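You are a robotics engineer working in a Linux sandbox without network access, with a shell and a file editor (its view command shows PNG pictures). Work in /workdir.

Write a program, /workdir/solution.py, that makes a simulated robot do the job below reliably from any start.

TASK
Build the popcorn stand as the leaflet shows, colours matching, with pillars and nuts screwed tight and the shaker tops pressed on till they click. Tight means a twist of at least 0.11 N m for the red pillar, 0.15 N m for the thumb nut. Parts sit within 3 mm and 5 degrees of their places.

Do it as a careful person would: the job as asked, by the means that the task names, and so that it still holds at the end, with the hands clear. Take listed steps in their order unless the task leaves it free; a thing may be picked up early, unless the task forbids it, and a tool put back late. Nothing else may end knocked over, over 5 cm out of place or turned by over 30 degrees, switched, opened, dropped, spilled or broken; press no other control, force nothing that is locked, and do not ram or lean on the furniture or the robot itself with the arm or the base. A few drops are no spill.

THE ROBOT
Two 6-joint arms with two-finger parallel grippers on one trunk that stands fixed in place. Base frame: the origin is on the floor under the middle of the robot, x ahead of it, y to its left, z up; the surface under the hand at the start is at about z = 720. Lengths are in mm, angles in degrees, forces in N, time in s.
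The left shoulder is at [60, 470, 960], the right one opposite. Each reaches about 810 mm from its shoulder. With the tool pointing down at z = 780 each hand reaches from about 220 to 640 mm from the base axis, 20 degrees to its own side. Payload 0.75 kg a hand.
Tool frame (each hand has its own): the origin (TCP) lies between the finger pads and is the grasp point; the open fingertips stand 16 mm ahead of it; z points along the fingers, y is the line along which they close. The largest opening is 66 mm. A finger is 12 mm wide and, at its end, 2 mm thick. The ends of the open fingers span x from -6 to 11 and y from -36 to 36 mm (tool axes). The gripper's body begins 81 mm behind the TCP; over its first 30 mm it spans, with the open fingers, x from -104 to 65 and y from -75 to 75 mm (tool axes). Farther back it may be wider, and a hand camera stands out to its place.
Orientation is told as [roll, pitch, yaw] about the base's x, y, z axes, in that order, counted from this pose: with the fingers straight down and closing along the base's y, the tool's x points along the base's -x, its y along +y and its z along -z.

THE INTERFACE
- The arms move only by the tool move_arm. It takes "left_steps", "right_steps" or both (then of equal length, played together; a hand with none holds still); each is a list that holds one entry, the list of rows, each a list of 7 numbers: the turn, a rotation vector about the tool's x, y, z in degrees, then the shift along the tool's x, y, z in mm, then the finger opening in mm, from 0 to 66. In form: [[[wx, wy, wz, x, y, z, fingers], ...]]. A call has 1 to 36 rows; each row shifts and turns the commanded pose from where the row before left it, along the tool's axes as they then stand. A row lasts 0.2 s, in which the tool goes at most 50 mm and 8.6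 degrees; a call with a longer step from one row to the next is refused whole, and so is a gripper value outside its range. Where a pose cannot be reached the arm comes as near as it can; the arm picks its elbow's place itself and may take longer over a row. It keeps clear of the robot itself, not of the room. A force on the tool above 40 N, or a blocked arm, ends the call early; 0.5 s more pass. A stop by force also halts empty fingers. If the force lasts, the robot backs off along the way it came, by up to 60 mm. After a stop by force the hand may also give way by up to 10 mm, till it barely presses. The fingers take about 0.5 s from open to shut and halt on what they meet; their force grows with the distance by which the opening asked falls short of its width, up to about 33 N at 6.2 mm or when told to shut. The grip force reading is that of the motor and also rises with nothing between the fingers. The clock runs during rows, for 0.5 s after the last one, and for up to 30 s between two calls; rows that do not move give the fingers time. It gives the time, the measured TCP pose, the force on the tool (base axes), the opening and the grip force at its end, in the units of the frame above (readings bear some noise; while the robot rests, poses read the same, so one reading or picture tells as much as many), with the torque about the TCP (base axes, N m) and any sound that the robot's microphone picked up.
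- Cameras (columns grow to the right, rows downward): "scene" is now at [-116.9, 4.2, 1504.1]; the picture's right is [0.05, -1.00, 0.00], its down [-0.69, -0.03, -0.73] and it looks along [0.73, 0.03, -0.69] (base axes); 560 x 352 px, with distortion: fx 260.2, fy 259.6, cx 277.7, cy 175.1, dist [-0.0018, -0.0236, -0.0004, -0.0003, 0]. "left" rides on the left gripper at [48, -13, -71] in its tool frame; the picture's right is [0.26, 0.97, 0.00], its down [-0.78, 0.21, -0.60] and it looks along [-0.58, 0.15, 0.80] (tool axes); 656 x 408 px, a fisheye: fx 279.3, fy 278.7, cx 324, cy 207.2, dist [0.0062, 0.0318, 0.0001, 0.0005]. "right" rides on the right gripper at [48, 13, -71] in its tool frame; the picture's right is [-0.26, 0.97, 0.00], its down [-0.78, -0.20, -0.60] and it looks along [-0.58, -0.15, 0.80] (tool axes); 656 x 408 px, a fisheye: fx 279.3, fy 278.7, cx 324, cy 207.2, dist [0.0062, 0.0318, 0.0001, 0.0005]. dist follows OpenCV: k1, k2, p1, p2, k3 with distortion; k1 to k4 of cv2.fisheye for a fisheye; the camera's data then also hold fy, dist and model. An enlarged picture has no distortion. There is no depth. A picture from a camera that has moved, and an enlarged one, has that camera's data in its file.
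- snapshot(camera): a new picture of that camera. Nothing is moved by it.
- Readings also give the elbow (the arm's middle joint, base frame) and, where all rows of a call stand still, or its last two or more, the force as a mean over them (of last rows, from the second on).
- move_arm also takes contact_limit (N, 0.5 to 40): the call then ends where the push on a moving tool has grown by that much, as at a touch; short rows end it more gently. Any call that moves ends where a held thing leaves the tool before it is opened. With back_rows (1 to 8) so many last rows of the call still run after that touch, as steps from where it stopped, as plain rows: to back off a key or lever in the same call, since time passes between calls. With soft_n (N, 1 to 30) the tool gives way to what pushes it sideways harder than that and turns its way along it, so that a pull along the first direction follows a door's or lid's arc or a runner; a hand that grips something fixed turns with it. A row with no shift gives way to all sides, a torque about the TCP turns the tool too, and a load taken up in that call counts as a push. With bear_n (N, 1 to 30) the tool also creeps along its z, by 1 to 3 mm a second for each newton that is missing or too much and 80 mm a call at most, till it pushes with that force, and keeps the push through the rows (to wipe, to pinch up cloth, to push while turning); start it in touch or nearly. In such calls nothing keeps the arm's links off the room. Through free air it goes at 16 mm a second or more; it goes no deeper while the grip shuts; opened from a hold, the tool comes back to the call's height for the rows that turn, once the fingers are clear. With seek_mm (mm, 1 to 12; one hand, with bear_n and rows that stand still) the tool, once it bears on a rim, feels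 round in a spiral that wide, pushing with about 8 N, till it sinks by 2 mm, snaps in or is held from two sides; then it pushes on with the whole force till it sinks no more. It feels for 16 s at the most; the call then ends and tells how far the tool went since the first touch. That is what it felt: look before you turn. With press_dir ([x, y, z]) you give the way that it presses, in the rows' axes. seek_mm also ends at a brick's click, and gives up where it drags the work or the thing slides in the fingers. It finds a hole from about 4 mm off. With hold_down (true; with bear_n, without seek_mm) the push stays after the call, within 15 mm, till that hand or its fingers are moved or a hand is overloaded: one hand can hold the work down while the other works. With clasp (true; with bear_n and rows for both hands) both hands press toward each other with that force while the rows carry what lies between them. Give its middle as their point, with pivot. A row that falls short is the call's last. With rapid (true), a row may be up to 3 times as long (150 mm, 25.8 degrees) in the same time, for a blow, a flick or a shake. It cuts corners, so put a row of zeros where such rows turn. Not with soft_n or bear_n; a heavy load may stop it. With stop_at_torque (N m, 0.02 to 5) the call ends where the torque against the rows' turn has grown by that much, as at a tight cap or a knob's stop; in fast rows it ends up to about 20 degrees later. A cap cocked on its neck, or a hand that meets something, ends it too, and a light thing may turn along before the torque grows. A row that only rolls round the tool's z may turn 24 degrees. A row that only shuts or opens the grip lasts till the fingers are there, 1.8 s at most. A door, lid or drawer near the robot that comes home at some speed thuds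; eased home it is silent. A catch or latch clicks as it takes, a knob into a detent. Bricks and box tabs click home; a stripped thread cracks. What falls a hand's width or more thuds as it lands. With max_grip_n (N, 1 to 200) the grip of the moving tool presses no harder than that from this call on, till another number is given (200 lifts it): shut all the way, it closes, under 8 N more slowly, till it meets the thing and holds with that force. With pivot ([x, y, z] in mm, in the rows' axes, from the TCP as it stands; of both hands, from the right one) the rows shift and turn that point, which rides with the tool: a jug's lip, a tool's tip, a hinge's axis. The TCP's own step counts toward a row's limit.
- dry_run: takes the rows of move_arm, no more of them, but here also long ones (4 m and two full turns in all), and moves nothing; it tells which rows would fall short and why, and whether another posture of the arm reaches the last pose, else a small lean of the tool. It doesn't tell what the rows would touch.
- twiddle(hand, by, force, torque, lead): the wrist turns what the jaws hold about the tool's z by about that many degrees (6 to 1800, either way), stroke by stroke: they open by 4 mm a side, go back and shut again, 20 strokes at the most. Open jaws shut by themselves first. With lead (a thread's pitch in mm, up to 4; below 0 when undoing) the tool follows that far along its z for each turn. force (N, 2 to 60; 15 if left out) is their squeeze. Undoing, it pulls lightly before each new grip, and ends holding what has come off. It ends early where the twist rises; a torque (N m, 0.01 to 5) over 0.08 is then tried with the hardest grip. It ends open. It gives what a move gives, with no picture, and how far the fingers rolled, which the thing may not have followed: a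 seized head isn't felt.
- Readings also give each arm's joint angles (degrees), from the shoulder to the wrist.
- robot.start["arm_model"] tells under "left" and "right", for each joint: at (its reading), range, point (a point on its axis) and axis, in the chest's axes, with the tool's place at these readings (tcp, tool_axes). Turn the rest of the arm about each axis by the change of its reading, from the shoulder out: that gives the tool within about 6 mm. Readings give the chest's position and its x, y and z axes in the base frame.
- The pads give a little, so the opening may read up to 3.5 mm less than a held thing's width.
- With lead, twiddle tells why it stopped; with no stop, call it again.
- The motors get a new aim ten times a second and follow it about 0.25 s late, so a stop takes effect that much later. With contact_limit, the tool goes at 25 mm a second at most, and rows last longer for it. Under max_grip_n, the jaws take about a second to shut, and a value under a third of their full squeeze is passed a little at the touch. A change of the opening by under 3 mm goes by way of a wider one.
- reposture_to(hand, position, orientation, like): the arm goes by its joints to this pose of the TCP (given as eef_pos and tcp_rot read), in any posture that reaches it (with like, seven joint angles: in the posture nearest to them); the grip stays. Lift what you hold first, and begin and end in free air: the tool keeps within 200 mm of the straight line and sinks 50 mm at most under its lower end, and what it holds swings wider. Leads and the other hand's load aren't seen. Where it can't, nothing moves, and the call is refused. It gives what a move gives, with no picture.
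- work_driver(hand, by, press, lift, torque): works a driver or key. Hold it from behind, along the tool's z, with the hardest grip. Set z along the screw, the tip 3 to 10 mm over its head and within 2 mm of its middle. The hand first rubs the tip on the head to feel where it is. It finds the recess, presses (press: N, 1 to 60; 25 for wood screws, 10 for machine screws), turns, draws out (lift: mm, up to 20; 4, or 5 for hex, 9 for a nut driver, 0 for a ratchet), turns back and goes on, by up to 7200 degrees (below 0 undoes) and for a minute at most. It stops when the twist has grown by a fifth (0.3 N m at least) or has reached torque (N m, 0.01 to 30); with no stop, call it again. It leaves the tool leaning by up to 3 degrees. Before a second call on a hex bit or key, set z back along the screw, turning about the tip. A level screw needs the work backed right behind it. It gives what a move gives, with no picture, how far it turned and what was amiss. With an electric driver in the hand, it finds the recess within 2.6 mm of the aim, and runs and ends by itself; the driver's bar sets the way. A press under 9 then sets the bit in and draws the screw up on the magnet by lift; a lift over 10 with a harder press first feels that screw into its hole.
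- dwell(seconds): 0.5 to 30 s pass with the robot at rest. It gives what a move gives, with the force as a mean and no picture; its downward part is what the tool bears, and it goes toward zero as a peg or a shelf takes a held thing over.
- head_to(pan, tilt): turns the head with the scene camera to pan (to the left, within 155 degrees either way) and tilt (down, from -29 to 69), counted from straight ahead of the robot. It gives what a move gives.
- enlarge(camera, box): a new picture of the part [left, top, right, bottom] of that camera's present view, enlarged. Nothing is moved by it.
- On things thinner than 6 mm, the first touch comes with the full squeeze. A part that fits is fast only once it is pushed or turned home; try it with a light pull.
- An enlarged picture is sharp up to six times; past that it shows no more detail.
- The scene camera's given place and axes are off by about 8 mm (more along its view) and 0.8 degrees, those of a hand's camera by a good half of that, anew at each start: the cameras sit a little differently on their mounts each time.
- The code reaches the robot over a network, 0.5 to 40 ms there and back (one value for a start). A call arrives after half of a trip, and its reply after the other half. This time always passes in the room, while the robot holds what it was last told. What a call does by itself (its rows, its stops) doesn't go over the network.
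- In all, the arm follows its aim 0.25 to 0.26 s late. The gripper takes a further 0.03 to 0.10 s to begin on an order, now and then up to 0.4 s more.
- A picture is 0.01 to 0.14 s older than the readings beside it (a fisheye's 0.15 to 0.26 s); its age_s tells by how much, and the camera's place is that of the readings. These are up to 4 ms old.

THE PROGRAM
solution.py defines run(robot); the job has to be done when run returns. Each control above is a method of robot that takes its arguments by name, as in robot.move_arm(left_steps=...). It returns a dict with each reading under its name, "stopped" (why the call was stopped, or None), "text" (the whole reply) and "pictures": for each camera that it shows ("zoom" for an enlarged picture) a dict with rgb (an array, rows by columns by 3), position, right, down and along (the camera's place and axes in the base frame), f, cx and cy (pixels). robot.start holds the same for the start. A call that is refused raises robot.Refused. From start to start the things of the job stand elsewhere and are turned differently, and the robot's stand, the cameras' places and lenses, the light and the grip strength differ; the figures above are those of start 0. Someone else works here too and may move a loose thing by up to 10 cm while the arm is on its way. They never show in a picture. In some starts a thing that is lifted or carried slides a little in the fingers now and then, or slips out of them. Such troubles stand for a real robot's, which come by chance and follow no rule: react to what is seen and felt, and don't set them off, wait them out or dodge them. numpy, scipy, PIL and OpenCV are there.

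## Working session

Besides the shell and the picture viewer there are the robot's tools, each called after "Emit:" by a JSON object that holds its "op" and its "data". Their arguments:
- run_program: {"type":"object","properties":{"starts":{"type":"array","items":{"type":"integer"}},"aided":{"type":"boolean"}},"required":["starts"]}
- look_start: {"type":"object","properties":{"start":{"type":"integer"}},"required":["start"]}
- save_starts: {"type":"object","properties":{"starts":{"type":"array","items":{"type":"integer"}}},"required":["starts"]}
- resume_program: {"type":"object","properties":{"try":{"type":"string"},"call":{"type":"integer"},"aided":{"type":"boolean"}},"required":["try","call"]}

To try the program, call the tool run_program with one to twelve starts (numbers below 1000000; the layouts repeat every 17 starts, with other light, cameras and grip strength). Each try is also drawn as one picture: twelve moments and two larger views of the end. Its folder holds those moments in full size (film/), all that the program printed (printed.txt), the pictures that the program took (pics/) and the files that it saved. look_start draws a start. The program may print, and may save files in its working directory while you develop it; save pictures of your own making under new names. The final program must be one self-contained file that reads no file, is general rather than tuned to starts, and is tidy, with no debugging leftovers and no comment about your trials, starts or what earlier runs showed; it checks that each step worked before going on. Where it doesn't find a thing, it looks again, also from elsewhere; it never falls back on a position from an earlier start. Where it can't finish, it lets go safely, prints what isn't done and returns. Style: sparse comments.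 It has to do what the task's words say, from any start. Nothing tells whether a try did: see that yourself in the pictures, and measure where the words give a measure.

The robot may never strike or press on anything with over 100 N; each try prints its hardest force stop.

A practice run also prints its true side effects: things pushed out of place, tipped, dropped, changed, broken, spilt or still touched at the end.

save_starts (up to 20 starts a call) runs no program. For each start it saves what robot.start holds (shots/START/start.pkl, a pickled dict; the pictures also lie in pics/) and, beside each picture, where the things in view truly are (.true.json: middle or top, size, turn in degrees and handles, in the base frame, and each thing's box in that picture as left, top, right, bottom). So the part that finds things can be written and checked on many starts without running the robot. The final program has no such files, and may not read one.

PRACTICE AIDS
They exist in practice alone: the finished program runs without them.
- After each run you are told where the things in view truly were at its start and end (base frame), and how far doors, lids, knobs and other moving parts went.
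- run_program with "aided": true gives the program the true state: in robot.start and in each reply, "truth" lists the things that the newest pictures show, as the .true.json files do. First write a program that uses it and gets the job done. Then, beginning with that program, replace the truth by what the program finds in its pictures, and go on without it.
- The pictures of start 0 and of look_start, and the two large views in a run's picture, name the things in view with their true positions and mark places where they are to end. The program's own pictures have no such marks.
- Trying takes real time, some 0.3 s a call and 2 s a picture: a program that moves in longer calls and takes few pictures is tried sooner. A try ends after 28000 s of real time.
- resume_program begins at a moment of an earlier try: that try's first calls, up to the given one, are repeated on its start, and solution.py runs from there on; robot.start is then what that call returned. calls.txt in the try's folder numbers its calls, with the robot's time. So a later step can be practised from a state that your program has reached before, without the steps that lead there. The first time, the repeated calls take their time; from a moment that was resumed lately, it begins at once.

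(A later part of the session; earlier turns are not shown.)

```bash
cd /workdir && ls && wc -l src/* && diff -r src src_bak_042 | head -400
```

```text
build.py
crops.py
ed.py
fitcam.py
fitkin.py
hist.py
lay.py
lg.sh
lib.py
lint.py
maps.py
mock.py
mock2.py
mockall.sh
mont.py
mv.sh
pics
plane.py
rect.py
runs
shots
sm.py
solution.py
src
src_bak_035
src_bak_036
src_bak_039
src_bak_040
src_bak_041
src_bak_042
start0
t1.py
t2.py
t3.py
t4.py
t5.py
t6.py
t7.py
tcal.py
tcal2.py
tcal3.py
tcol.py
tcol2.py
tcol3.py
tcol4.py
tfind.py
tfind2.py
tik.py
tj.py
tmem.py
tn.py
tnear.py
tp.py
tplate.py
tq.py
tq2.py
tseat.py
tshape.py
tshape2.py
tsign.py
tspot.py
turn.py
tw.py
v
why.py
   358 src/a_arm.py
   277 src/b_shapes.py
    63 src/base0.py
   470 src/c_vision.py
   291 src/d_plan.py
    89 src/dbg.py
   373 src/e_handle.py
   396 src/f_build.py
   117 src/lab.py
    61 src/lab2.py
  2495 total
diff -r src/a_arm.py src_bak_042/a_arm.py
149,152d148
<     def nearest(self, p, R):
<         """Joint angles that come as near to a pose as the arm can."""
<         return np.clip(self.inverse(p, R, 12), LOWEST + self.errors[:6], HIGHEST + self.errors[:6])
< 
256c252
<     def line(self, p, R, step):
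---
>     def line(self, p, R, step=10.0, start=None):
258,259c254,257
<         turn = rotvec(R @ self.R.T)
<         n = int(max(norm(p - self.p) / step, norm(turn) / 7)) + 1
---
>         q = self.q if start is None else start
>         p0, R0 = self.forward(q)
>         turn = rotvec(R @ R0.T)
>         n = int(max(norm(p - p0) / step, norm(turn) / 7)) + 1
261c259
<         return self.inverse(self.p + (p - self.p) * t, rot(turn * t) @ self.R)
---
>         return self.inverse(p0 + (p - p0) * t, rot(turn * t) @ R0)
269c267,268
<         return np.vstack([q, self.nearest(places[1:], R)])
---
>         path = self.inverse(places[1:], R, 12)
>         return np.vstack([q, np.clip(path, LOWEST + self.errors[:6], HIGHEST + self.errors[:6])])
282,283c281,282
<     def slide(self, p, R, step=10.0):
<         path = self.line(p, R, step)
---
>     def slide(self, p, R=None, step=10.0, **options):
>         path = self.line(p, self.R if R is None else R, step)
286,287c285
<         if not self.follow(path):
<             raise Setback(self.stopped)
---
>         return self.follow(path, **options)
diff -r src/b_shapes.py src_bak_042/b_shapes.py
248,252d247
<     @property
<     def aspect(self):
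<         """The direction from which the thing shows well."""
<         return Z + 0.7 * self.R[:, 2] * (self.shape is SIGN)
< 
diff -r src/c_vision.py src_bak_042/c_vision.py
261c261
<         return ramp(abs(unit(view.eye - thing.middle) @ thing.R[:, 2]), 0.15, 0.33)
---
>         return ramp(abs(unit(thing.local(view.eye))[2]), 0.05, 0.25)
282,285d281
< 
< 
< def unsunk(thing, known):
<     return rested(thing, max(floor_under(thing.cloud, known).min(), thing.cloud[:, 2].min()))
diff -r src/e_handle.py src_bak_042/e_handle.py
15c15
<         self.sure, self.fresh, self.astray, self.takers = set(), set(), set(), {}
---
>         self.sure, self.astray, self.takers = set(), set(), {}
129c129,130
<             self.note(unsunk(found, known))
---
>             floor = floor_under(found.cloud, known).min()
>             self.note(rested(found, max(floor, found.cloud[:, 2].min())))
228,238d228
<     def check_way(self, way, thing):
<         """Gives up a way to take a thing if it does not suit the thing as seen from close by."""
<         _, arm, grasp, planned = way
<         p, R = map(np.array, zip(*(tool_pose(grasp.held, t.p, t.R) for t in (planned, thing))))
<         before, now = gaps(arm, p, R, grasp.opening, self.others(thing.name))
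<         cramped = norm(rotvec(R[0].T @ R[1])) > 5 and now < min(before - 4, -1)
<         if cramped or not arm.reaches(arm.inverse(p[1], R[1]), -2):
<             self.note(unsunk(thing, self.others(thing.name)))
<             self.fresh.add(thing.name)
<             raise Setback(f'the {thing.name} has to be taken another way')
< 
244c234
<         self.go(arm, arm.nearest(p - 65 * R[:, 2], R))
---
>         self.go(arm, arm.inverse(p - 65 * R[:, 2], R, 12))
256d245
<             self.check_way(way, thing)
268c257,258
<         arm.slide(p + Z, R, 8)
---
>         if not arm.slide(p + Z, R, 8):
>             raise Setback(arm.stopped)
288c278,279
<         self.move(arm, arm.nearest(arm.p + np.outer([2, 5, 9, 14, 20, 28, 38, 50], Z), arm.R))
---
>         rise = np.outer([2, 5, 9, 14, 20, 28, 38, 50], Z)
>         self.move(arm, arm.inverse(arm.p + rise, np.tile(arm.R, (len(rise), 1, 1)), 12))
303c294,295
<         self.move(arm, arm.nearest(arm.p - np.outer([4, 10, 20, 35, 55], arm.R[:, 2]), arm.R))
---
>         back = np.outer([4, 10, 20, 35, 55], -arm.R[:, 2])
>         self.move(arm, arm.inverse(arm.p + back, np.tile(arm.R, (len(back), 1, 1)), 12))
308c300
<         self.go(arm, arm.rise(arm.nearest(p, R), p[2] + 95)[-1])
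---
>         self.go(arm, arm.rise(arm.inverse(p, R, 12), p[2] + 95)[-1])
314c306
<         self.go(arm, arm.nearest(p + 20 * Z, R))
---
>         self.go(arm, arm.inverse(p + 20 * Z, R, 12))
diff -r src/f_build.py src_bak_042/f_build.py
18c18
<         self.pans, self.nudge = cycle((0, -6, 6)), 0.0
---
>         self.pans = cycle((0, -6, 6))
163d162
<         self.nudge -= np.sign(seat.local(self.things['sign'].middle)[2])
172c171
<         arm.settle(*tool_pose(way.grasp.held, seat.place(self.nudge * Z), seat.R), 0.5, 12 * Z)
---
>         arm.settle(*tool_pose(way.grasp.held, seat.p, seat.R), 0.5, 12 * Z)
239,245c238,241
<         spread, pivot = (1.5, 1.5, 1.5, 0.7, 0.7, 0.5), None
<         if seat.shape is RACK:
<             spread = 1.5, 1.5, 1.5, 3, 3, 0.5
<         elif seat.shape is SIGN:
<             spread, pivot = (0.3, 0.3, 0.5, 0.5, 3, 0.5), seat.p + 14 * Z
<         found, score = self.refit([view], seat, spread, pivot=pivot)
<         if score < 0.7:
---
>         flat = isinstance(seat.shape, Plate)
>         lean = 3 if flat else 0.7
>         found, score = self.refit([view], seat, (1.5, 1.5, 1.5, lean, lean, 0.5))
>         if flat or score < 0.7:
249c245
<         score *= may_be(found, view) if seat.shape in (TOP, PILLAR, SIGN) else 1
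---
>         score *= may_be(found, view) if seat.shape in (TOP, PILLAR) else 1
258,261c254
<         if seat.shape is SIGN:
<             yield from self.look_at(arm, seat.middle, 3, 190, axis=seat.aspect)
<             return
<         if norm(arm.p - seat.middle) < 150:
---
>         if norm(arm.p - seat.middle) < 150 and seat.shape is not SIGN:
276c269
<             if found and off < within and lean < 3 + spare:
---
>             if found and off < within and lean < 4 + spare:
279d271
<                 self.note(found if seat.shape is SIGN else seat)
312c304
<             else:
---
>             if seat.shape is SIGN:
322,323c314
<         middle = self.locate('base').middle + 50 * Z
<         for view in self.look_at(self.right, middle, 3, 240, 10, self.seat('sign').aspect):
---
>         for view in self.look_at(self.right, self.locate('base').middle + 50 * Z, 3, 240, 25):
326c317
<                 placed = norm(offset) < 3.5 and lean < 3 if name == 'sign' else norm(offset) < 8
---
>                 placed = norm(offset) < 3.5 and lean < 4 if name == 'sign' else norm(offset) < 8
336c327
<         self.sure, self.fresh = self.sure & self.mounted | self.fresh, set()
---
>         self.sure &= self.mounted
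```

```bash
cd /workdir && cat src/e_handle.py
```

```text
# ---------------------------------------------------------------- handling

SEEN = 0.42


class Handler(Planner):
    """Looks at things, takes them and puts them down."""

    def __init__(self, robot):
        super().__init__([Arm(robot, 'left'), Arm(robot, 'right')])
        self.robot = robot
        self.pan, self.scene_error = 0, np.zeros(6)
        self.sure, self.fresh, self.astray, self.takers = set(), set(), set(), {}

    def go(self, arm, q, margin=28.0):
        self.park(self.arms[arm is self.left])
        self.travel(arm, q, margin)

    def travel(self, arm, q, margin=28.0):
        if arm.adrift or (abs(arm.lag()) - FRICTION).max() > 1:
            arm.anchor()
        self.move(arm, self.route(arm, q, margin))

    def move(self, arm, path):
        last = path[-2] if len(path) > 1 else arm.q
        if not arm.follow(np.vstack([path[:-1], 0.3 * last + 0.7 * path[-1], path[-1]])):
            raise Setback(arm.stopped)

    @staticmethod
    def rest_place(arm):
        return vec(250, 430 * arm.sign, 1080)

    def parked(self, arm):
        return norm(arm.p - self.rest_place(arm)) < 40

    def park(self, arm):
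        if not self.parked(arm):
            self.travel(arm, arm.inverse(self.rest_place(arm), DOWN))

    def look(self, arm):
        """A picture of the hand camera, taken when the arm has come to rest."""
        for _ in range(4):
            before = arm.raw
            arm.send([arm.aim])
            if abs(arm.raw - before).max() < 0.15:
                break
        view = hand_view(arm, self.robot.snapshot(camera=arm.side)['pictures'][arm.side])
        log_view(view, arm)
        return view

    def look_at(self, arm, target, count, distance, slant=0, axis=Z):
        """Yields pictures of a place, at about that slant to an axis and each from another side."""
        q, eyes = self.viewpoints(arm, target, distance, distance + 90, 0.4, 25)
        ways = unit(eyes - target)
        arm.opening = arm.opening if arm.held else OPEN
        cost = abs(between(ways, axis) - slant) / 20 + norm(eyes - target) / 60
        for _ in range(count):
            i = (cost + abs(q - arm.q).max(1) / 90).argmin()
            self.go(arm, q[i])
            yield self.look(arm)
            cost += np.maximum(30 - between(ways, ways[i]), 0) / 5

    def survey(self):
        """A view of the whole table from the scene camera."""
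        for arm in self.arms:
            self.park(arm)
        self.robot.head_to(pan=self.pan, tilt=45)
        self.robot.dwell(seconds=0.5)

        def camera(picture):
            return Camera(picture, picture['position'] + self.scene_error[:3],
                          rot(self.scene_error[3:]) @ camera_axes(picture))

        def starts(values, size, limit):
            low, high = max(values.min(), 0), min(values.max(), limit)
            return np.linspace(low, high - size, int((high - low) / (0.92 * size)) + 1)

        whole = camera(self.robot.snapshot(camera='scene')['pictures']['scene'])
        u, v = whole.project(grid(*np.linspace(*AREA, 20).T, [TABLE, TABLE + 90])).T
        high = int(0.55 * np.ptp(v))
        wide, zooms = int(1.6 * high), []
        for top in starts(v, high, whole.size[1]):
            for left in starts(u[abs(v - top - high / 2) < high / 2], wide, whole.size[0]):
                box = [int(left), int(top), int(left) + wide, int(top) + high]
                reply = self.robot.enlarge(camera='scene', box=box)
                zooms.append(camera(reply['pictures']['zoom']))
        top = overhead(zooms)
        log_view(top, None)
        return top

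    def nearest_arm(self, place):
        return self.left if place[1] > 0 else self.right

    def lose(self, thing):
        self.parts[thing.name] = thing
        self.things.pop(thing.name, None)
        self.sure.discard(thing.name)

    def assembly(self, thing):
        """A thing as one shape with all that is mounted on it, and the things round it."""
        riders = sorted(self.mounted) if thing.shape is BASE else []
        known = self.others(thing.name, *riders)
        if not riders:
            return thing, known
        parts = [thing.within(thing.p, thing.R), *map(self.on_base, riders)]
        return Thing(thing.name, Stack(parts), thing.p, thing.R), known

    def spot(self, views, name, centre=None, reach=0):
        """Searches pictures for a part and notes it; tells whether it was there."""
        thing = self.last_seen(name)
        whole, known = self.assembly(thing)
        flat = isinstance(thing.shape, Plate)
        # Plates are sought widely, because their holes repeat.
        area = AREA if centre is None else centre[:2] + np.c_[[-1, 1]] * max(reach, 120 * flat)
        found, score = thing, 0
        if flat or name in self.things:
            found, score = self.refit(views, thing, leeway(thing, known, 4), 150)
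            score *= max(may_be(found, view) * min(2 * shown(found, view, known), 1)
                         for view in views)
        if score < (0.64 if flat else 0.75):
            other = (find_flat if flat else find_round)(views, whole, known, area)
            found, score = max((found, score), other, key=lambda f: f[1])
        found = thing.at(found.p, found.R)
        log_spot(self, views, thing, known, area, found, score)
        there = score > (0.55 if thing.shape is BASE or thing.shape is NUT and reach else SEEN)
        if there:
            self.note(unsunk(found, known))
        return there

    def loose(self, *but):
        return [thing for thing in self.others(*self.begun, *but) if isinstance(thing.shape, Round)]

    def missing(self, view, things):
        """Loses the things that a picture should show and does not; tells if there were any."""
        count = len(self.things)
        for thing in things:
            if shown(thing, view, self.others(thing.name) + self.loads()) > 0.7:
                if not self.spot([view], thing.name, thing.middle, 24):
                    self.lose(thing)
        return len(self.things) < count

    def catch_up(self):
        """Looks over the whole table for the loose parts, which someone may have moved."""
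        top = self.survey()
        self.missing(top, self.loose())
        for part in round_parts():
            if part.name not in {*self.things, *self.begun, *(load.name for load in self.loads())}:
                self.spot([top], part.name)
        return top

    def disturbed(self, view, thing):
        """Tells whether a neighbour of a thing has been moved, and if so finds it."""
        near = [old for old in self.loose(thing.name) if norm(old.middle - thing.middle) < 190]
        if not self.missing(view, near):
            return False
        self.catch_up()
        return any(old.name not in self.things
                   or norm(self.things[old.name].middle - old.middle) > 10 for old in near)

    def expect_calm(self, arm, view, thing):
        q = arm.q
        if self.disturbed(view, thing):
            raise Setback(f'something near the {thing.name} has been moved')
        if self.parked(arm):
            self.go(arm, q)

    def loads(self):
        return [arm.held.moved(arm.p, arm.R) for arm in self.arms if arm.held]

    def inspect(self, name, reach=24, count=1):
        """Takes a close look at a part where it was last, and at its neighbours."""
        thing = self.last_seen(name)
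        slant = 28 if thing.shape in (TUB, SHAKER) else 0
        axis = Z + 0.8 * thing.R[:, 2] * (thing.shape is SIGN)
        views = list(self.look_at(self.nearest_arm(thing.middle), thing.middle, count,
                                  170 + reach + thing.shape.size / 2, slant, axis))
        if not self.spot(views, name, thing.middle, reach):
            self.lose(thing)
            return False
        self.sure.add(name)
        self.disturbed(views[0], thing)
        return True

    def locate(self, name):
        """Makes sure where a part is, looking ever farther afield."""
        if name in self.sure or name in self.things and self.inspect(name):
            return self.things[name]
        if self.parts[name].p.any() and self.inspect(name, 130, 2) and self.inspect(name):
            return self.things[name]
        if self.spot([self.catch_up()], name) and self.inspect(name):
            return self.things[name]
        places = grid((720, 540, 340), (420, 250, 50, -150, -330, -490), [TABLE])
        side = 1 if self.parts[name].shape in (PILLAR, NUT, SIGN, RACK) else -1
        for place in sorted(places, key=lambda place: side * place[1] < 0):
            with suppress(Setback):
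                views = list(self.look_at(self.nearest_arm(place), place, 1, 290))
                if self.spot(views, name, place, 150) and self.inspect(name, count=2):
                    return self.things[name]
        raise Setback(f'the {name} is nowhere to be seen')

    def refit(self, views, thing, spread, tries=120, **options):
        """Fits a thing anew where it is thought to be."""
        whole, known = self.assembly(thing) if tries else (thing, self.others(thing.name))
        known = [other for other in known + self.loads() if other.name not in (thing.name, *FLOORS)]
        found, score = fit(whole, views, spread, known, tries=tries, **options)
        log_fit(self, views, thing, spread, known, dict(options, tries=tries), thing.at(found.p, found.R), score)
        return thing.at(found.p, found.R), score

    def check_hold(self, arm, view, doubt=0.5):
        """Measures how the part lies in the fingers, allowing for a slide."""
        thing = arm.grasp.held.moved(arm.p, arm.R)
        rock = 3 if thing.shape in (RACK, TUB) else 0.4
        options = dict(frame=arm.R, pivot=arm.p + 8 * arm.R[:, 2])
        spread, slid = doubt * vec(1.2, 0.7, 1.2, rock, 2, rock), False
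        found, score = self.refit([view], thing, spread, **options)
        if score < 0.8:
            other, better = self.refit([view], thing, (3, 0.7, 5, rock, 15, rock), 600, **options)
            if slid := better - score > 0.08 + norm(other.cloud - thing.cloud).max() / 100:
                found, score = other, better
        if score < 0.35:
            raise Setback(f'the {thing.name} is not in the hand as it should be')
        arm.held = found.within(arm.p, arm.R)
        if slid or doubt == 1:
            arm.grasp = arm.grasp._replace(held=arm.held)

    def check_way(self, way, thing):
        """Gives up a way to take a thing if it does not suit the thing as seen from close by."""
        _, arm, grasp, planned = way
        p, R = map(np.array, zip(*(tool_pose(grasp.held, t.p, t.R) for t in (planned, thing))))
        before, now = gaps(arm, p, R, grasp.opening, self.others(thing.name))
        cramped = norm(rotvec(R[0].T @ R[1])) > 5 and now < min(before - 4, -1)
        if cramped or not arm.reaches(arm.inverse(p[1], R[1]), -2):
            self.note(unsunk(thing, self.others(thing.name)))
            self.fresh.add(thing.name)
            raise Setback(f'the {thing.name} has to be taken another way')

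    def grip(self, way):
        """Goes to a thing, looks at it on the way in, and shuts the fingers on it."""
        _, arm, grasp, thing = way
        p, R = tool_pose(grasp.held, thing.p, thing.R)
        arm.opening, views = OPEN, []
        self.go(arm, arm.nearest(p - 65 * R[:, 2], R))
        for back, shift in ((30, 4), (0, 2)):
            views.append(self.look(arm))
            spread = leeway(thing, [] if thing.name in self.begun else self.others(), shift)
            found, _ = self.refit(views, thing, spread)
            if likeness(found, views[-1:], self.others(thing.name, *FLOORS)) < 0.3:
                self.lose(thing)
                self.astray.add(thing.name)
                raise Setback(f'the {thing.name} is no longer where it was')
            level = spread[3] <= 1 and thing.shape is not SIGN and found.tilt < 5
            thing = found.at(found.p, swing(found.R[:, 2], Z) @ found.R) if level else found
            p, R = tool_pose(grasp.held, thing.p, thing.R)
            self.check_way(way, thing)
            if back:
                self.expect_calm(arm, views[0], thing)
                arm.slide(p - back * R[:, 2], R, 15)
                arm.settle(p - back * R[:, 2], R, 2, height=4, turn=2)
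                if norm(p - back * R[:, 2] - arm.p) > 7:
                    raise Setback(f'the hand does not get to the {thing.name}')
        self.note(thing)
        self.sure.discard(thing.name)
        if isinstance(thing.shape, Round):
            p = p + Z * max(2.2 - self.headroom(arm, p[None], R[None], grasp)[0], 0)
        arm.fingers(grasp.opening, max_grip_n=grasp.force)
        arm.slide(p + Z, R, 8)
        arm.settle(p, R, 0.8, height=1.0, turn=1.5)
        if norm(arm.p - p) > 5:
            raise Setback(f'the fingers did not get round the {thing.name}')
        arm.fingers(0)
        if not -5 < arm.width - grasp.width < 3.5:
            arm.fingers(grasp.opening)
            raise Setback(f'the fingers did not shut on the {thing.name}')
        held = thing.within(arm.p, arm.R)
        arm.held = grasp.held.at(grasp.held.p + (held.middle - grasp.held.middle) * [1, 0, 1])
        arm.grasp = grasp._replace(held=arm.held, width=arm.width)
        arm.slipped = False
        self.lose(thing)

    def take(self, way):
        self.grip(way)
        self.lift(way.arm)
        self.check_hold(way.arm, self.look(way.arm), 1)

    def lift(self, arm):
        self.move(arm, arm.nearest(arm.p + np.outer([2, 5, 9, 14, 20, 28, 38, 50], Z), arm.R))

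    def still_holds(self, arm):
        return not arm.slipped and abs(arm.width - arm.grasp.width) < 8

    def release(self, arm, opening=None):
        """Opens the hand, notes where the part is, and backs away."""
        thing = arm.held.moved(arm.p, arm.R)
        arm.let_go(opening or arm.grasp.opening)
        arm.held = None
        self.note(thing)
        self.withdraw(arm)
        return thing

    def withdraw(self, arm):
        self.move(arm, arm.nearest(arm.p - np.outer([4, 10, 20, 35, 55], arm.R[:, 2]), arm.R))

    def put(self, arm, thing):
        """Sets the held thing down in the given pose, after a look at the place."""
        p, R = tool_pose(arm.held, thing.p, thing.R)
        self.go(arm, arm.rise(arm.nearest(p, R), p[2] + 95)[-1])
        view = self.look(arm)
        with suppress(Setback):
            self.check_hold(arm, view)
        self.expect_calm(arm, view, thing)
        p, R = tool_pose(arm.held, thing.p, thing.R)
        self.go(arm, arm.nearest(p + 20 * Z, R))
        arm.slide(p + 4 * Z, R, 6)
        arm.lower(p - 2 * Z, R, push=4.5)
        self.release(arm)

    def set_aside(self, arm, taker):
        """Puts the held thing down at a free place, standing if possible, or back where it was."""
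        held = arm.held
        as_held = arm.R @ held.R, range(0, 360, 30)
        turns = [] if held.shape is RACK else [*rests(held.shape), as_held]
        holds = [arm.grasp._replace(held=held.at(held.p, ry(lean) @ held.R)) for lean in (0, -3, 3)]
        for turn, user, hold in product(turns, (taker, arm), holds):
            if way := self.way_to_put(arm, hold, user, *turn):
                return self.put(arm, held.moved(*tool_pose(hold.held, way.thing.p, way.thing.R)))
        return self.put(arm, self.parts[held.name])

    def shift(self, name, taker, waiting=()):
        """Moves a part to a handier place, or else first whatever is in its way."""
        thing = self.locate(name)
        way = None if thing.shape is RACK else self.way_to_shift(thing, taker)
        log('  shift', name, way and (way[0].arm.side, round(way[0].cost, 1), way[1].thing.middle.round(), round(way[1].thing.tilt)))
        if way:
            self.take(way[0])
            return self.set_aside(way[0].arm, taker)
        return self.make_room(thing, lambda skip: self.way_to_shift(thing, taker, skip), waiting)

    def make_room(self, thing, possible, waiting=()):
        """Moves away one of the neighbours without which something would be possible."""
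        near = [other for other in self.others(thing.name, *waiting)
                if other.name in self.takers and other.name not in self.mounted
                and other.shape is not RACK and norm(other.middle - thing.middle) < 260]
        names = [other.name for other in sorted(near, key=lambda other: other.middle[0])]
        for skip in [*combinations(names, 1), *combinations(names, 2), names]:
            if skip and possible(skip):
                self.keep_out.append(self.things[skip[0]])
                try:
                    return self.shift(skip[0], self.takers[skip[0]], (thing.name, *waiting))
                finally:
                    self.keep_out.pop()
        self.sure.discard(thing.name)
        raise Setback(f'the {thing.name} cannot be reached')

    def fetch(self, name, seat):
        """Brings a part into the hand that mounts it, held as is needed for that."""
        arm = self.takers[name]

        def ways(skip=()):
            return [way for way in self.ways_to_take([arm], thing, True, skip)
                    if self.way_to_mount(arm, way.grasp, seat)]

        for _ in range(6):
            thing = self.locate(name)
            found = ways()
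            if found:
                return self.take(found[0])
            if isinstance(thing.shape, Round):
                self.shift(name, arm)
            else:
                self.make_room(thing, ways)
        raise Setback(f'the {name} cannot be taken')
```

```bash
cd /workdir && cat src/f_build.py
```

```text
# ---------------------------------------------------------------- building

ATTEMPTS, PATIENCE = 10, 3600
STIFF = 0.09
WORK_ZONE = Block(-160, -130, 0, 160, 100, 100)


class Builder(Handler):
    """Carries out the leaflet's steps."""

    def __init__(self, robot):
        super().__init__(robot)
        self.takers = {name: getattr(self, seat.side) for name, seat in SEATS.items()}
        self.fast, self.unproven = set(), {}
        self.cleared, self.pressed = Counter(), Counter()
        self.pans, self.nudge = cycle((0, -6, 6)), 0.0

    def get_bearings(self):
        """Finds the large things, and calibrates the arms and cameras on the base."""
        self.things, self.pan, self.scene_error = {}, next(self.pans), np.zeros(6)
        top = self.survey()
        base, score = find_plate(top, Thing('base', BASE, TABLE * Z), range(0, 360, 4),
                                 (290, -260), (660, 200))
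        log('   found base', base.p, heading(base.R[:, 0]), score)
        if score < SEEN:
            raise Setback('the base is nowhere to be seen')
        self.note(base, *find_fixtures(top))
        shots = []
        for arm in self.arms:
            for q in self.varied_views(arm, base.middle, 9):
                self.go(arm, q, 60)
                view = self.look(arm)
                shots.append((arm, arm.raw, view))
        base, error, scores = calibrate(self.arms, shots, top, base)
        log_calibration(self, shots, top, base, scores)
        if np.median(scores.reshape(2, -1), axis=1).min() < 0.55:
            for arm in self.arms:
                arm.correct(np.zeros(18))
            raise Setback('the cameras could not be calibrated')
        self.scene_error = error
        self.note(base, *find_fixtures(top))
        self.sure.add('base')

    def take_stock(self):
        """Finds the loose parts, and gives each stud the pillar and the nut nearer to it."""
        self.catch_up()
        for kind in ('pillar', 'nut'):
            pair = [self.things.pop(name) for name in list(self.things) if name.endswith(kind)]
            for side, thing in zip(STUDS, sorted(pair, key=lambda thing: -thing.p[1])):
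                thing.name = f'{side} {kind}'
                self.note(thing)

    def place_base(self, slack=1.0):
        """Slides the base to where both arms reach it, clearing its way first."""
        self.astray -= self.begun
        while self.astray:
            self.locate(self.astray.pop())
        for _ in range(30):
            self.locate('base')
            path = self.base_path()
            zone = Thing('zone', WORK_ZONE, path[-1].p, path[-1].R)
            there = (norm(path[0].p - path[-1].p) < 12 * slack
                     and between(path[0].R[:, 0], path[-1].R[:, 0]) < 3 * slack)
            self.keep_out = [zone] if there else [zone, *path[:2:-2]]
            blockers = [thing for thing in self.loose(self.due if there else None)
                        if self.cleared[thing.name] < 3
                        and min(pose.distance(thing.cloud).min() for pose in self.keep_out) < 16]
            if blockers:
                name = min(blockers, key=lambda thing: thing.middle[0]).name
                self.cleared[name] += 1
                self.shift(name, self.takers[name])
            elif there:
                return
            elif all(map(self.parked, self.arms)):
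                self.drag(path)
            else:
                self.catch_up()
        raise Setback('the base does not come to its place')

    def drag(self, path):
        """Slides the base along as much of the path as one grip allows."""
        way, count = self.way_to_drag(path)
        log('  drag', way.arm.side, count, 'of', len(path))
        arm = way.arm
        self.grip(way)
        q = np.array([arm.inverse(*tool_pose(arm.held, pose.p, pose.R)) for pose in path[1:count]])
        going, ahead = arm.follow(q, free=False), 0
        for _ in range(2):
            ahead = ahead + np.clip(0.7 * (q[-1] - arm.q), -4, 4)
            going = going and arm.follow([q[-1] + ahead], free=False)
        self.release(arm)

    def sight(self, view, name):
        """A part's seat as it shows in a picture."""
        base, score = self.refit([view], self.things['base'], (3, 3, 1, 0.3, 0.3, 1), 250,
                                 pivot=self.seat(name).p)
        if score < 0.3:
            self.sure.discard('base')
            raise Setback('the stand is no longer where it was')
        self.note(base)
        level, guide = self.things['base'], self.things[SEATS[name].guide]
        seat = self.seat(name).within(guide.p, guide.R)
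        guide = guide.within(level.p, level.R).moved(base.p, base.R)
        found, score = self.refit([view], guide, (1, 1, 0.5, 0.2, 0.2, 0.3), 0,
                                  pivot=guide.place(seat.p))
        guide = found if score > 0.55 else guide
        return seat.moved(guide.p, guide.R)

    def aim(self, arm, name):
        """The pose of the tool in which the part that it holds is on its seat."""
        view = self.look(arm)
        self.check_hold(arm, view)
        if isinstance(arm.held.shape, Round) and arm.held.tilt < 166:
            raise Setback(f'the {name} has swung round in the fingers')
        seat, R = self.sight(view, name), arm.R @ arm.held.R
        turn = seat.R if isinstance(seat.shape, Plate) else swing(R[:, 2], seat.R[:, 2]) @ R
        return tool_pose(arm.held, seat.p, turn)

    def insert(self, arm, name):
        """Brings the held part over its seat and tries until it goes on or in."""
        shape, (_, _, _, entry, rest) = arm.held.shape, SEATS[name]
        way = self.way_to_mount(arm, arm.grasp._replace(held=arm.held), self.seat(name))
        if not way:
            raise Setback(f'the {name} cannot be mounted as it is held')
        p, R = tool_pose(arm.held, way.thing.p, way.thing.R)
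        self.go(arm, arm.inverse(p + (entry + 22) * Z, R))
        self.begun.add(name)
        arm.heard = ''
        p, R = self.aim(arm, name)
        # The sign, seen nearly edge on, seems farther back in the hand than it is.
        bias, scatter = (0.9 * Y, vec(0.2, -0.75, 0)) if shape is SIGN else (0, vec(0.4, 0.4, 0))
        drop = entry if shape is RACK else min(entry - rest, 10)
        for attempt in range(20):
            arm.slide(p + (entry + 4) * Z, R, 6)
            p, R = self.aim(arm, name)
            spiral = rz(137.5 * attempt)[:, 1] * np.sqrt(attempt) * (attempt % 3 > 0)
            p = p + self.things['base'].R @ (bias + scatter * spiral)
            log('  insert', name, attempt, p)
            arm.settle(p + (entry + 2) * Z, R, 1.2 if shape is TUB else 0.5, arm.held.p, 1,
                       0.2 if shape is RACK else 1)
            left = arm.lower(p + (entry - drop - 2) * Z, R, push=9 if shape is TOP else 4) - 2
            if left < min(drop / 2, 4):
                return
        raise Setback(f'the {name} does not go into its place')

    def push_home(self, arm, name):
        shape, left = arm.held.shape, (arm.held.moved(arm.p, arm.R).p - self.seat(name).p)[2]
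        arm.lower(arm.p - (left + 4) * Z, arm.R, 2.5 if shape is SIGN else 4, 4)
        if shape is TOP:
            arm.press(16)
            self.pressed[name] += 1
            if self.pressed[name] > 3 and not arm.clicked():
                self.unproven[name] = 'no click was heard'
        if shape is not TOP or arm.clicked() or name in self.unproven:
            self.fast.add(name)
        self.release(arm, snug(arm.grasp).opening)

    def straighten(self, arm):
        """Nudges the sign, which has play in its slot, upright between nearly shut fingers."""
        seat = self.seat('sign')
        self.nudge -= np.sign(seat.local(self.things['sign'].middle)[2])
        way = self.way_back(arm, seat, 5)
        p, R = tool_pose(way.grasp.held, seat.p, seat.R)
        self.note(seat)
        arm.opening = OPEN
        self.go(arm, arm.inverse(p + 45 * Z, R))
        arm.slide(p + 3 * Z, R)
        seat = self.sight(self.look(arm), 'sign')
        arm.fingers(20)
        arm.settle(*tool_pose(way.grasp.held, seat.place(self.nudge * Z), seat.R), 0.5, 12 * Z)
        for opening in (14, 10, 6, 6, 12, OPEN):
            arm.fingers(opening)
        self.withdraw(arm)

    def stroke(self, arm):
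        """Turns the part in the fingers as far as the wrist goes; tells whether it grew stiff."""
        turn = max(135 - arm.q[5], 10)
        if not arm.roll(turn, turn / 360, 14, stop_at_torque=STIFF) and 'torque' not in arm.stopped:
            raise Setback(arm.stopped)
        return bool(arm.stopped)

    def tighten(self, arm, shape):
        """Turns on in small steps, till well past the torque asked for; tells if that was felt."""
        start, twists, most = arm.p, [0, 0, 0], 0
        for _ in range(18 if shape is NUT else 9):
            if not arm.roll(5) or norm(arm.p - start) > 9:
                break
            twists.append(arm.twist())
            most = max(most, np.mean(twists[-4:]) / TIGHT[shape])
            if most > 2.4:
                break
        log('  stroke', np.int32(vec(*twists[3:]) * 100), 'T', round(most, 1))
        return most > 1.45

    def regrip(self, arm, part, deeper=0.0):
        """Lets go, turns back, and shuts the fingers centred on the part; gives the part."""
        seat, base = self.seat(part.name), self.things['base']
        height = seat.p[2] + WAISTS[part.shape][0][0] + 10
        arm.let_go(snug(arm.grasp).opening)
        R = swing(arm.R[:, 2], -Z) @ arm.R @ rz(-135 - arm.q[5])
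        arm.roll(-135 - arm.q[5], arm.p[2] - height)
        part = seat.at(vec(*arm.p[:2], max(part.p[2] - 0.75, seat.p[2])))
        view = self.look(arm)
        fits = [self.refit([view], part, (shift, shift, 1, 0.5, 0.5, 0), 200) for shift in (1, 3)]
        part, score = max(fits, key=lambda found: found[1])
        if score < 0.35:
            raise Setback(f'the {part.name} is not between the fingers')
        self.note(base.at(base.p + part.p - seat.p))
        arm.settle(vec(*part.p[:2], height - deeper), R, 0.8, height=0.6 if deeper else 1, turn=5)
        arm.fingers(0)
        return part

    def screw(self, arm, name):
        """Turns the held part until it is stiff, then with a deeper grip until it proves tight."""
        part, tight, proofs = arm.held.moved(arm.p, arm.R), False, 0
        arm.held = None
        self.note(self.seat(name))
        self.sure.discard('base')
        for _ in range(20):
            if self.stroke(arm):
                part = self.regrip(arm, part, min(4.5 + proofs / 2, 5.5))
                tight, proofs = self.tighten(arm, part.shape), proofs + 1
            if tight or proofs == 6:
                break
            part = self.regrip(arm, part)
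        else:
            raise Setback(f'the {name} does not grow tight')
        if not tight:
            self.unproven[name] = 'the fingers slipped before it proved tight'
        self.fast.add(name)
        arm.let_go(snug(arm.grasp).opening)
        self.withdraw(arm)

    def on_seat(self, view, name):
        """A part as it is seen on or near its seat, or None; its offset and its lean."""
        seat = self.sight(view, name)
        spread, pivot = (1.5, 1.5, 1.5, 0.7, 0.7, 0.5), None
        if seat.shape is RACK:
            spread = 1.5, 1.5, 1.5, 3, 3, 0.5
        elif seat.shape is SIGN:
            spread, pivot = (0.3, 0.3, 0.5, 0.5, 3, 0.5), seat.p + 14 * Z
        found, score = self.refit([view], seat, spread, pivot=pivot)
        if score < 0.7:
            high = seat.at(seat.p + min(SEATS[name].entry, 14) / 2 * Z)
            other, better = self.refit([view], high, (2, 2, 4, 5, 5, 1))
            found, score = (other, better) if better > score + 0.1 else (found, score)
        score *= may_be(found, view) if seat.shape in (TOP, PILLAR, SIGN) else 1
        # A top is too low to show a lean.
        lean = between(found.R[:, 2], seat.R[:, 2]) * (seat.shape is not TOP)
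        offset = found.middle - seat.middle
        log('  on seat', name, round(score, 2), offset, lean.round(1))
        return found if score > 0.45 else None, offset, lean

    def glances(self, arm, seat):
        """Yields a picture from where the hand is, if that will do, and then from other sides."""
        if seat.shape is SIGN:
            yield from self.look_at(arm, seat.middle, 3, 190, axis=seat.aspect)
            return
        if norm(arm.p - seat.middle) < 150:
            yield self.look(arm)
        yield from self.look_at(arm, seat.middle, 2, 190, 25)

    def confirm(self, arm, name):
        """Makes sure that a part is in its place; tells whether it is also home and fast."""
        seat, seen = self.seat(name), None
        spare = 0 if name in self.fast else SEATS[name].rest + 2
        within = 6 if name in self.fast and seat.shape is TOP else 3.5
        self.note(seat)
        if name in self.fast and seat.shape in TIGHT:
            return True
        for view in self.glances(arm, seat):
            found, offset, lean = self.on_seat(view, name)
            off = max(norm(offset[:2]), abs(offset[2]) - spare)
            if found and off < within and lean < 3 + spare:
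                return name in self.fast
            if found and isinstance(seat.shape, Plate) and offset[2] < 2.5 and lean < 9:
                self.note(found if seat.shape is SIGN else seat)
                return seat.shape is RACK
            seen = found or seen
        self.begun.discard(name)
        self.fast.discard(name)
        self.lose(rested(seat, TABLE))
        self.note(*filter(None, [seen]))
        raise Setback(f'the {name} is not in its place')

    def ways_to_mount(self, arm, seat, widest=OPEN):
        return filter(None, (self.way_to_mount(arm, grasp, seat)
                             for grasp in grasps(seat, True) if grasp.width < widest))

    def way_back(self, arm, seat, widest=OPEN):
        """A way to hold a part that is in its place."""
        for way in self.ways_to_mount(arm, seat, widest):
            return way
        raise Setback(f'the place of the {seat.name} cannot be reached')

    def mount(self, name):
        self.due, arm = name, self.takers[name]
        self.place_base(3.3)
        if not any(self.ways_to_mount(arm, self.seat(name))):
            self.place_base()
        seat = self.seat(name)
        if name not in self.begun or not self.confirm(arm, name):
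            if name not in self.begun:
                self.fetch(name, seat)
                self.insert(arm, name)
            elif seat.shape is not SIGN or name not in self.fast:
                self.grip(self.way_back(arm, self.seat(name)))
            if arm.held:
                (self.screw if seat.shape in TIGHT else self.push_home)(arm, name)
            else:
                self.straighten(arm)
            if not self.confirm(arm, name):
                raise Setback(f'the {name} is not home and fast')
        self.mounted.add(name)
        self.sure.add(name)

    def review(self):
        """Looks the stand over and takes back the parts that no longer seem to be in place."""
        doubtful = {name for name in self.mounted if self.things[name].shape not in (RACK, *TIGHT)}
        middle = self.locate('base').middle + 50 * Z
        for view in self.look_at(self.right, middle, 3, 240, 10, self.seat('sign').aspect):
            for name in sorted(doubtful):
                found, offset, lean = self.on_seat(view, name)
                placed = norm(offset) < 3.5 and lean < 3 if name == 'sign' else norm(offset) < 8
                if found and placed:
                    doubtful.remove(name)
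            if not doubtful:
                break
        log('  doubtful', doubtful)
        self.mounted -= doubtful

    def recover(self):
        """Frees the hands after a setback, and doubts where things are."""
        self.sure, self.fresh = self.sure & self.mounted | self.fresh, set()
        for arm in self.arms:
            if arm.held and not self.still_holds(arm):
                self.lose(rested(arm.held.moved(arm.p, arm.R), TABLE))
                self.astray.add(arm.held.name)
                arm.held = None
            if arm.held:
                self.begun.discard(arm.held.name)
                if arm.p[2] < TABLE + 200:
                    self.lift(arm)
                self.set_aside(arm, self.takers[arm.held.name])
            elif arm.opening < OPEN and not self.parked(arm):
                arm.let_go(max(arm.opening, arm.width + 12))
                self.withdraw(arm)
            arm.adrift = True

    def persist(self, step, *arguments):
        for attempt in range(ATTEMPTS):
            try:
                if attempt:
                    self.recover()
                log_step(self, step.__name__, *arguments)
                return step(*arguments)
            except (Setback, self.robot.Refused) as setback:
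                log_setback(self, setback)
                late = max(arm.clock for arm in self.arms) > PATIENCE
                if attempt == ATTEMPTS - 1 or attempt > 1 and late:
                    raise

    def build(self):
        self.persist(self.get_bearings)
        self.persist(self.take_stock)
        self.persist(self.place_base)
        self.mount_all()
        self.persist(self.review)
        self.mount_all()

    def retire(self):
        """Puts down whatever is held and takes both hands clear."""
        if any(arm.opening == 0 for arm in self.arms):
            self.recover()
        for arm in self.arms:
            self.park(arm)

    def mount_all(self):
        for name in SEATS:
            if name not in self.mounted:
                self.persist(self.mount, name)


def run(robot):
    builder = Builder(robot)
    try:
        builder.build()
    except (Setback, robot.Refused) as setback:
        missing = ', '.join(name for name in SEATS if name not in builder.mounted)
        print(f'Stopped because {setback}. Not mounted: {missing}.')
    for name, doubt in builder.unproven.items():
        print(f'The {name} is in its place, but {doubt}.')
    with suppress(Setback, robot.Refused):
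        builder.persist(builder.retire)
```

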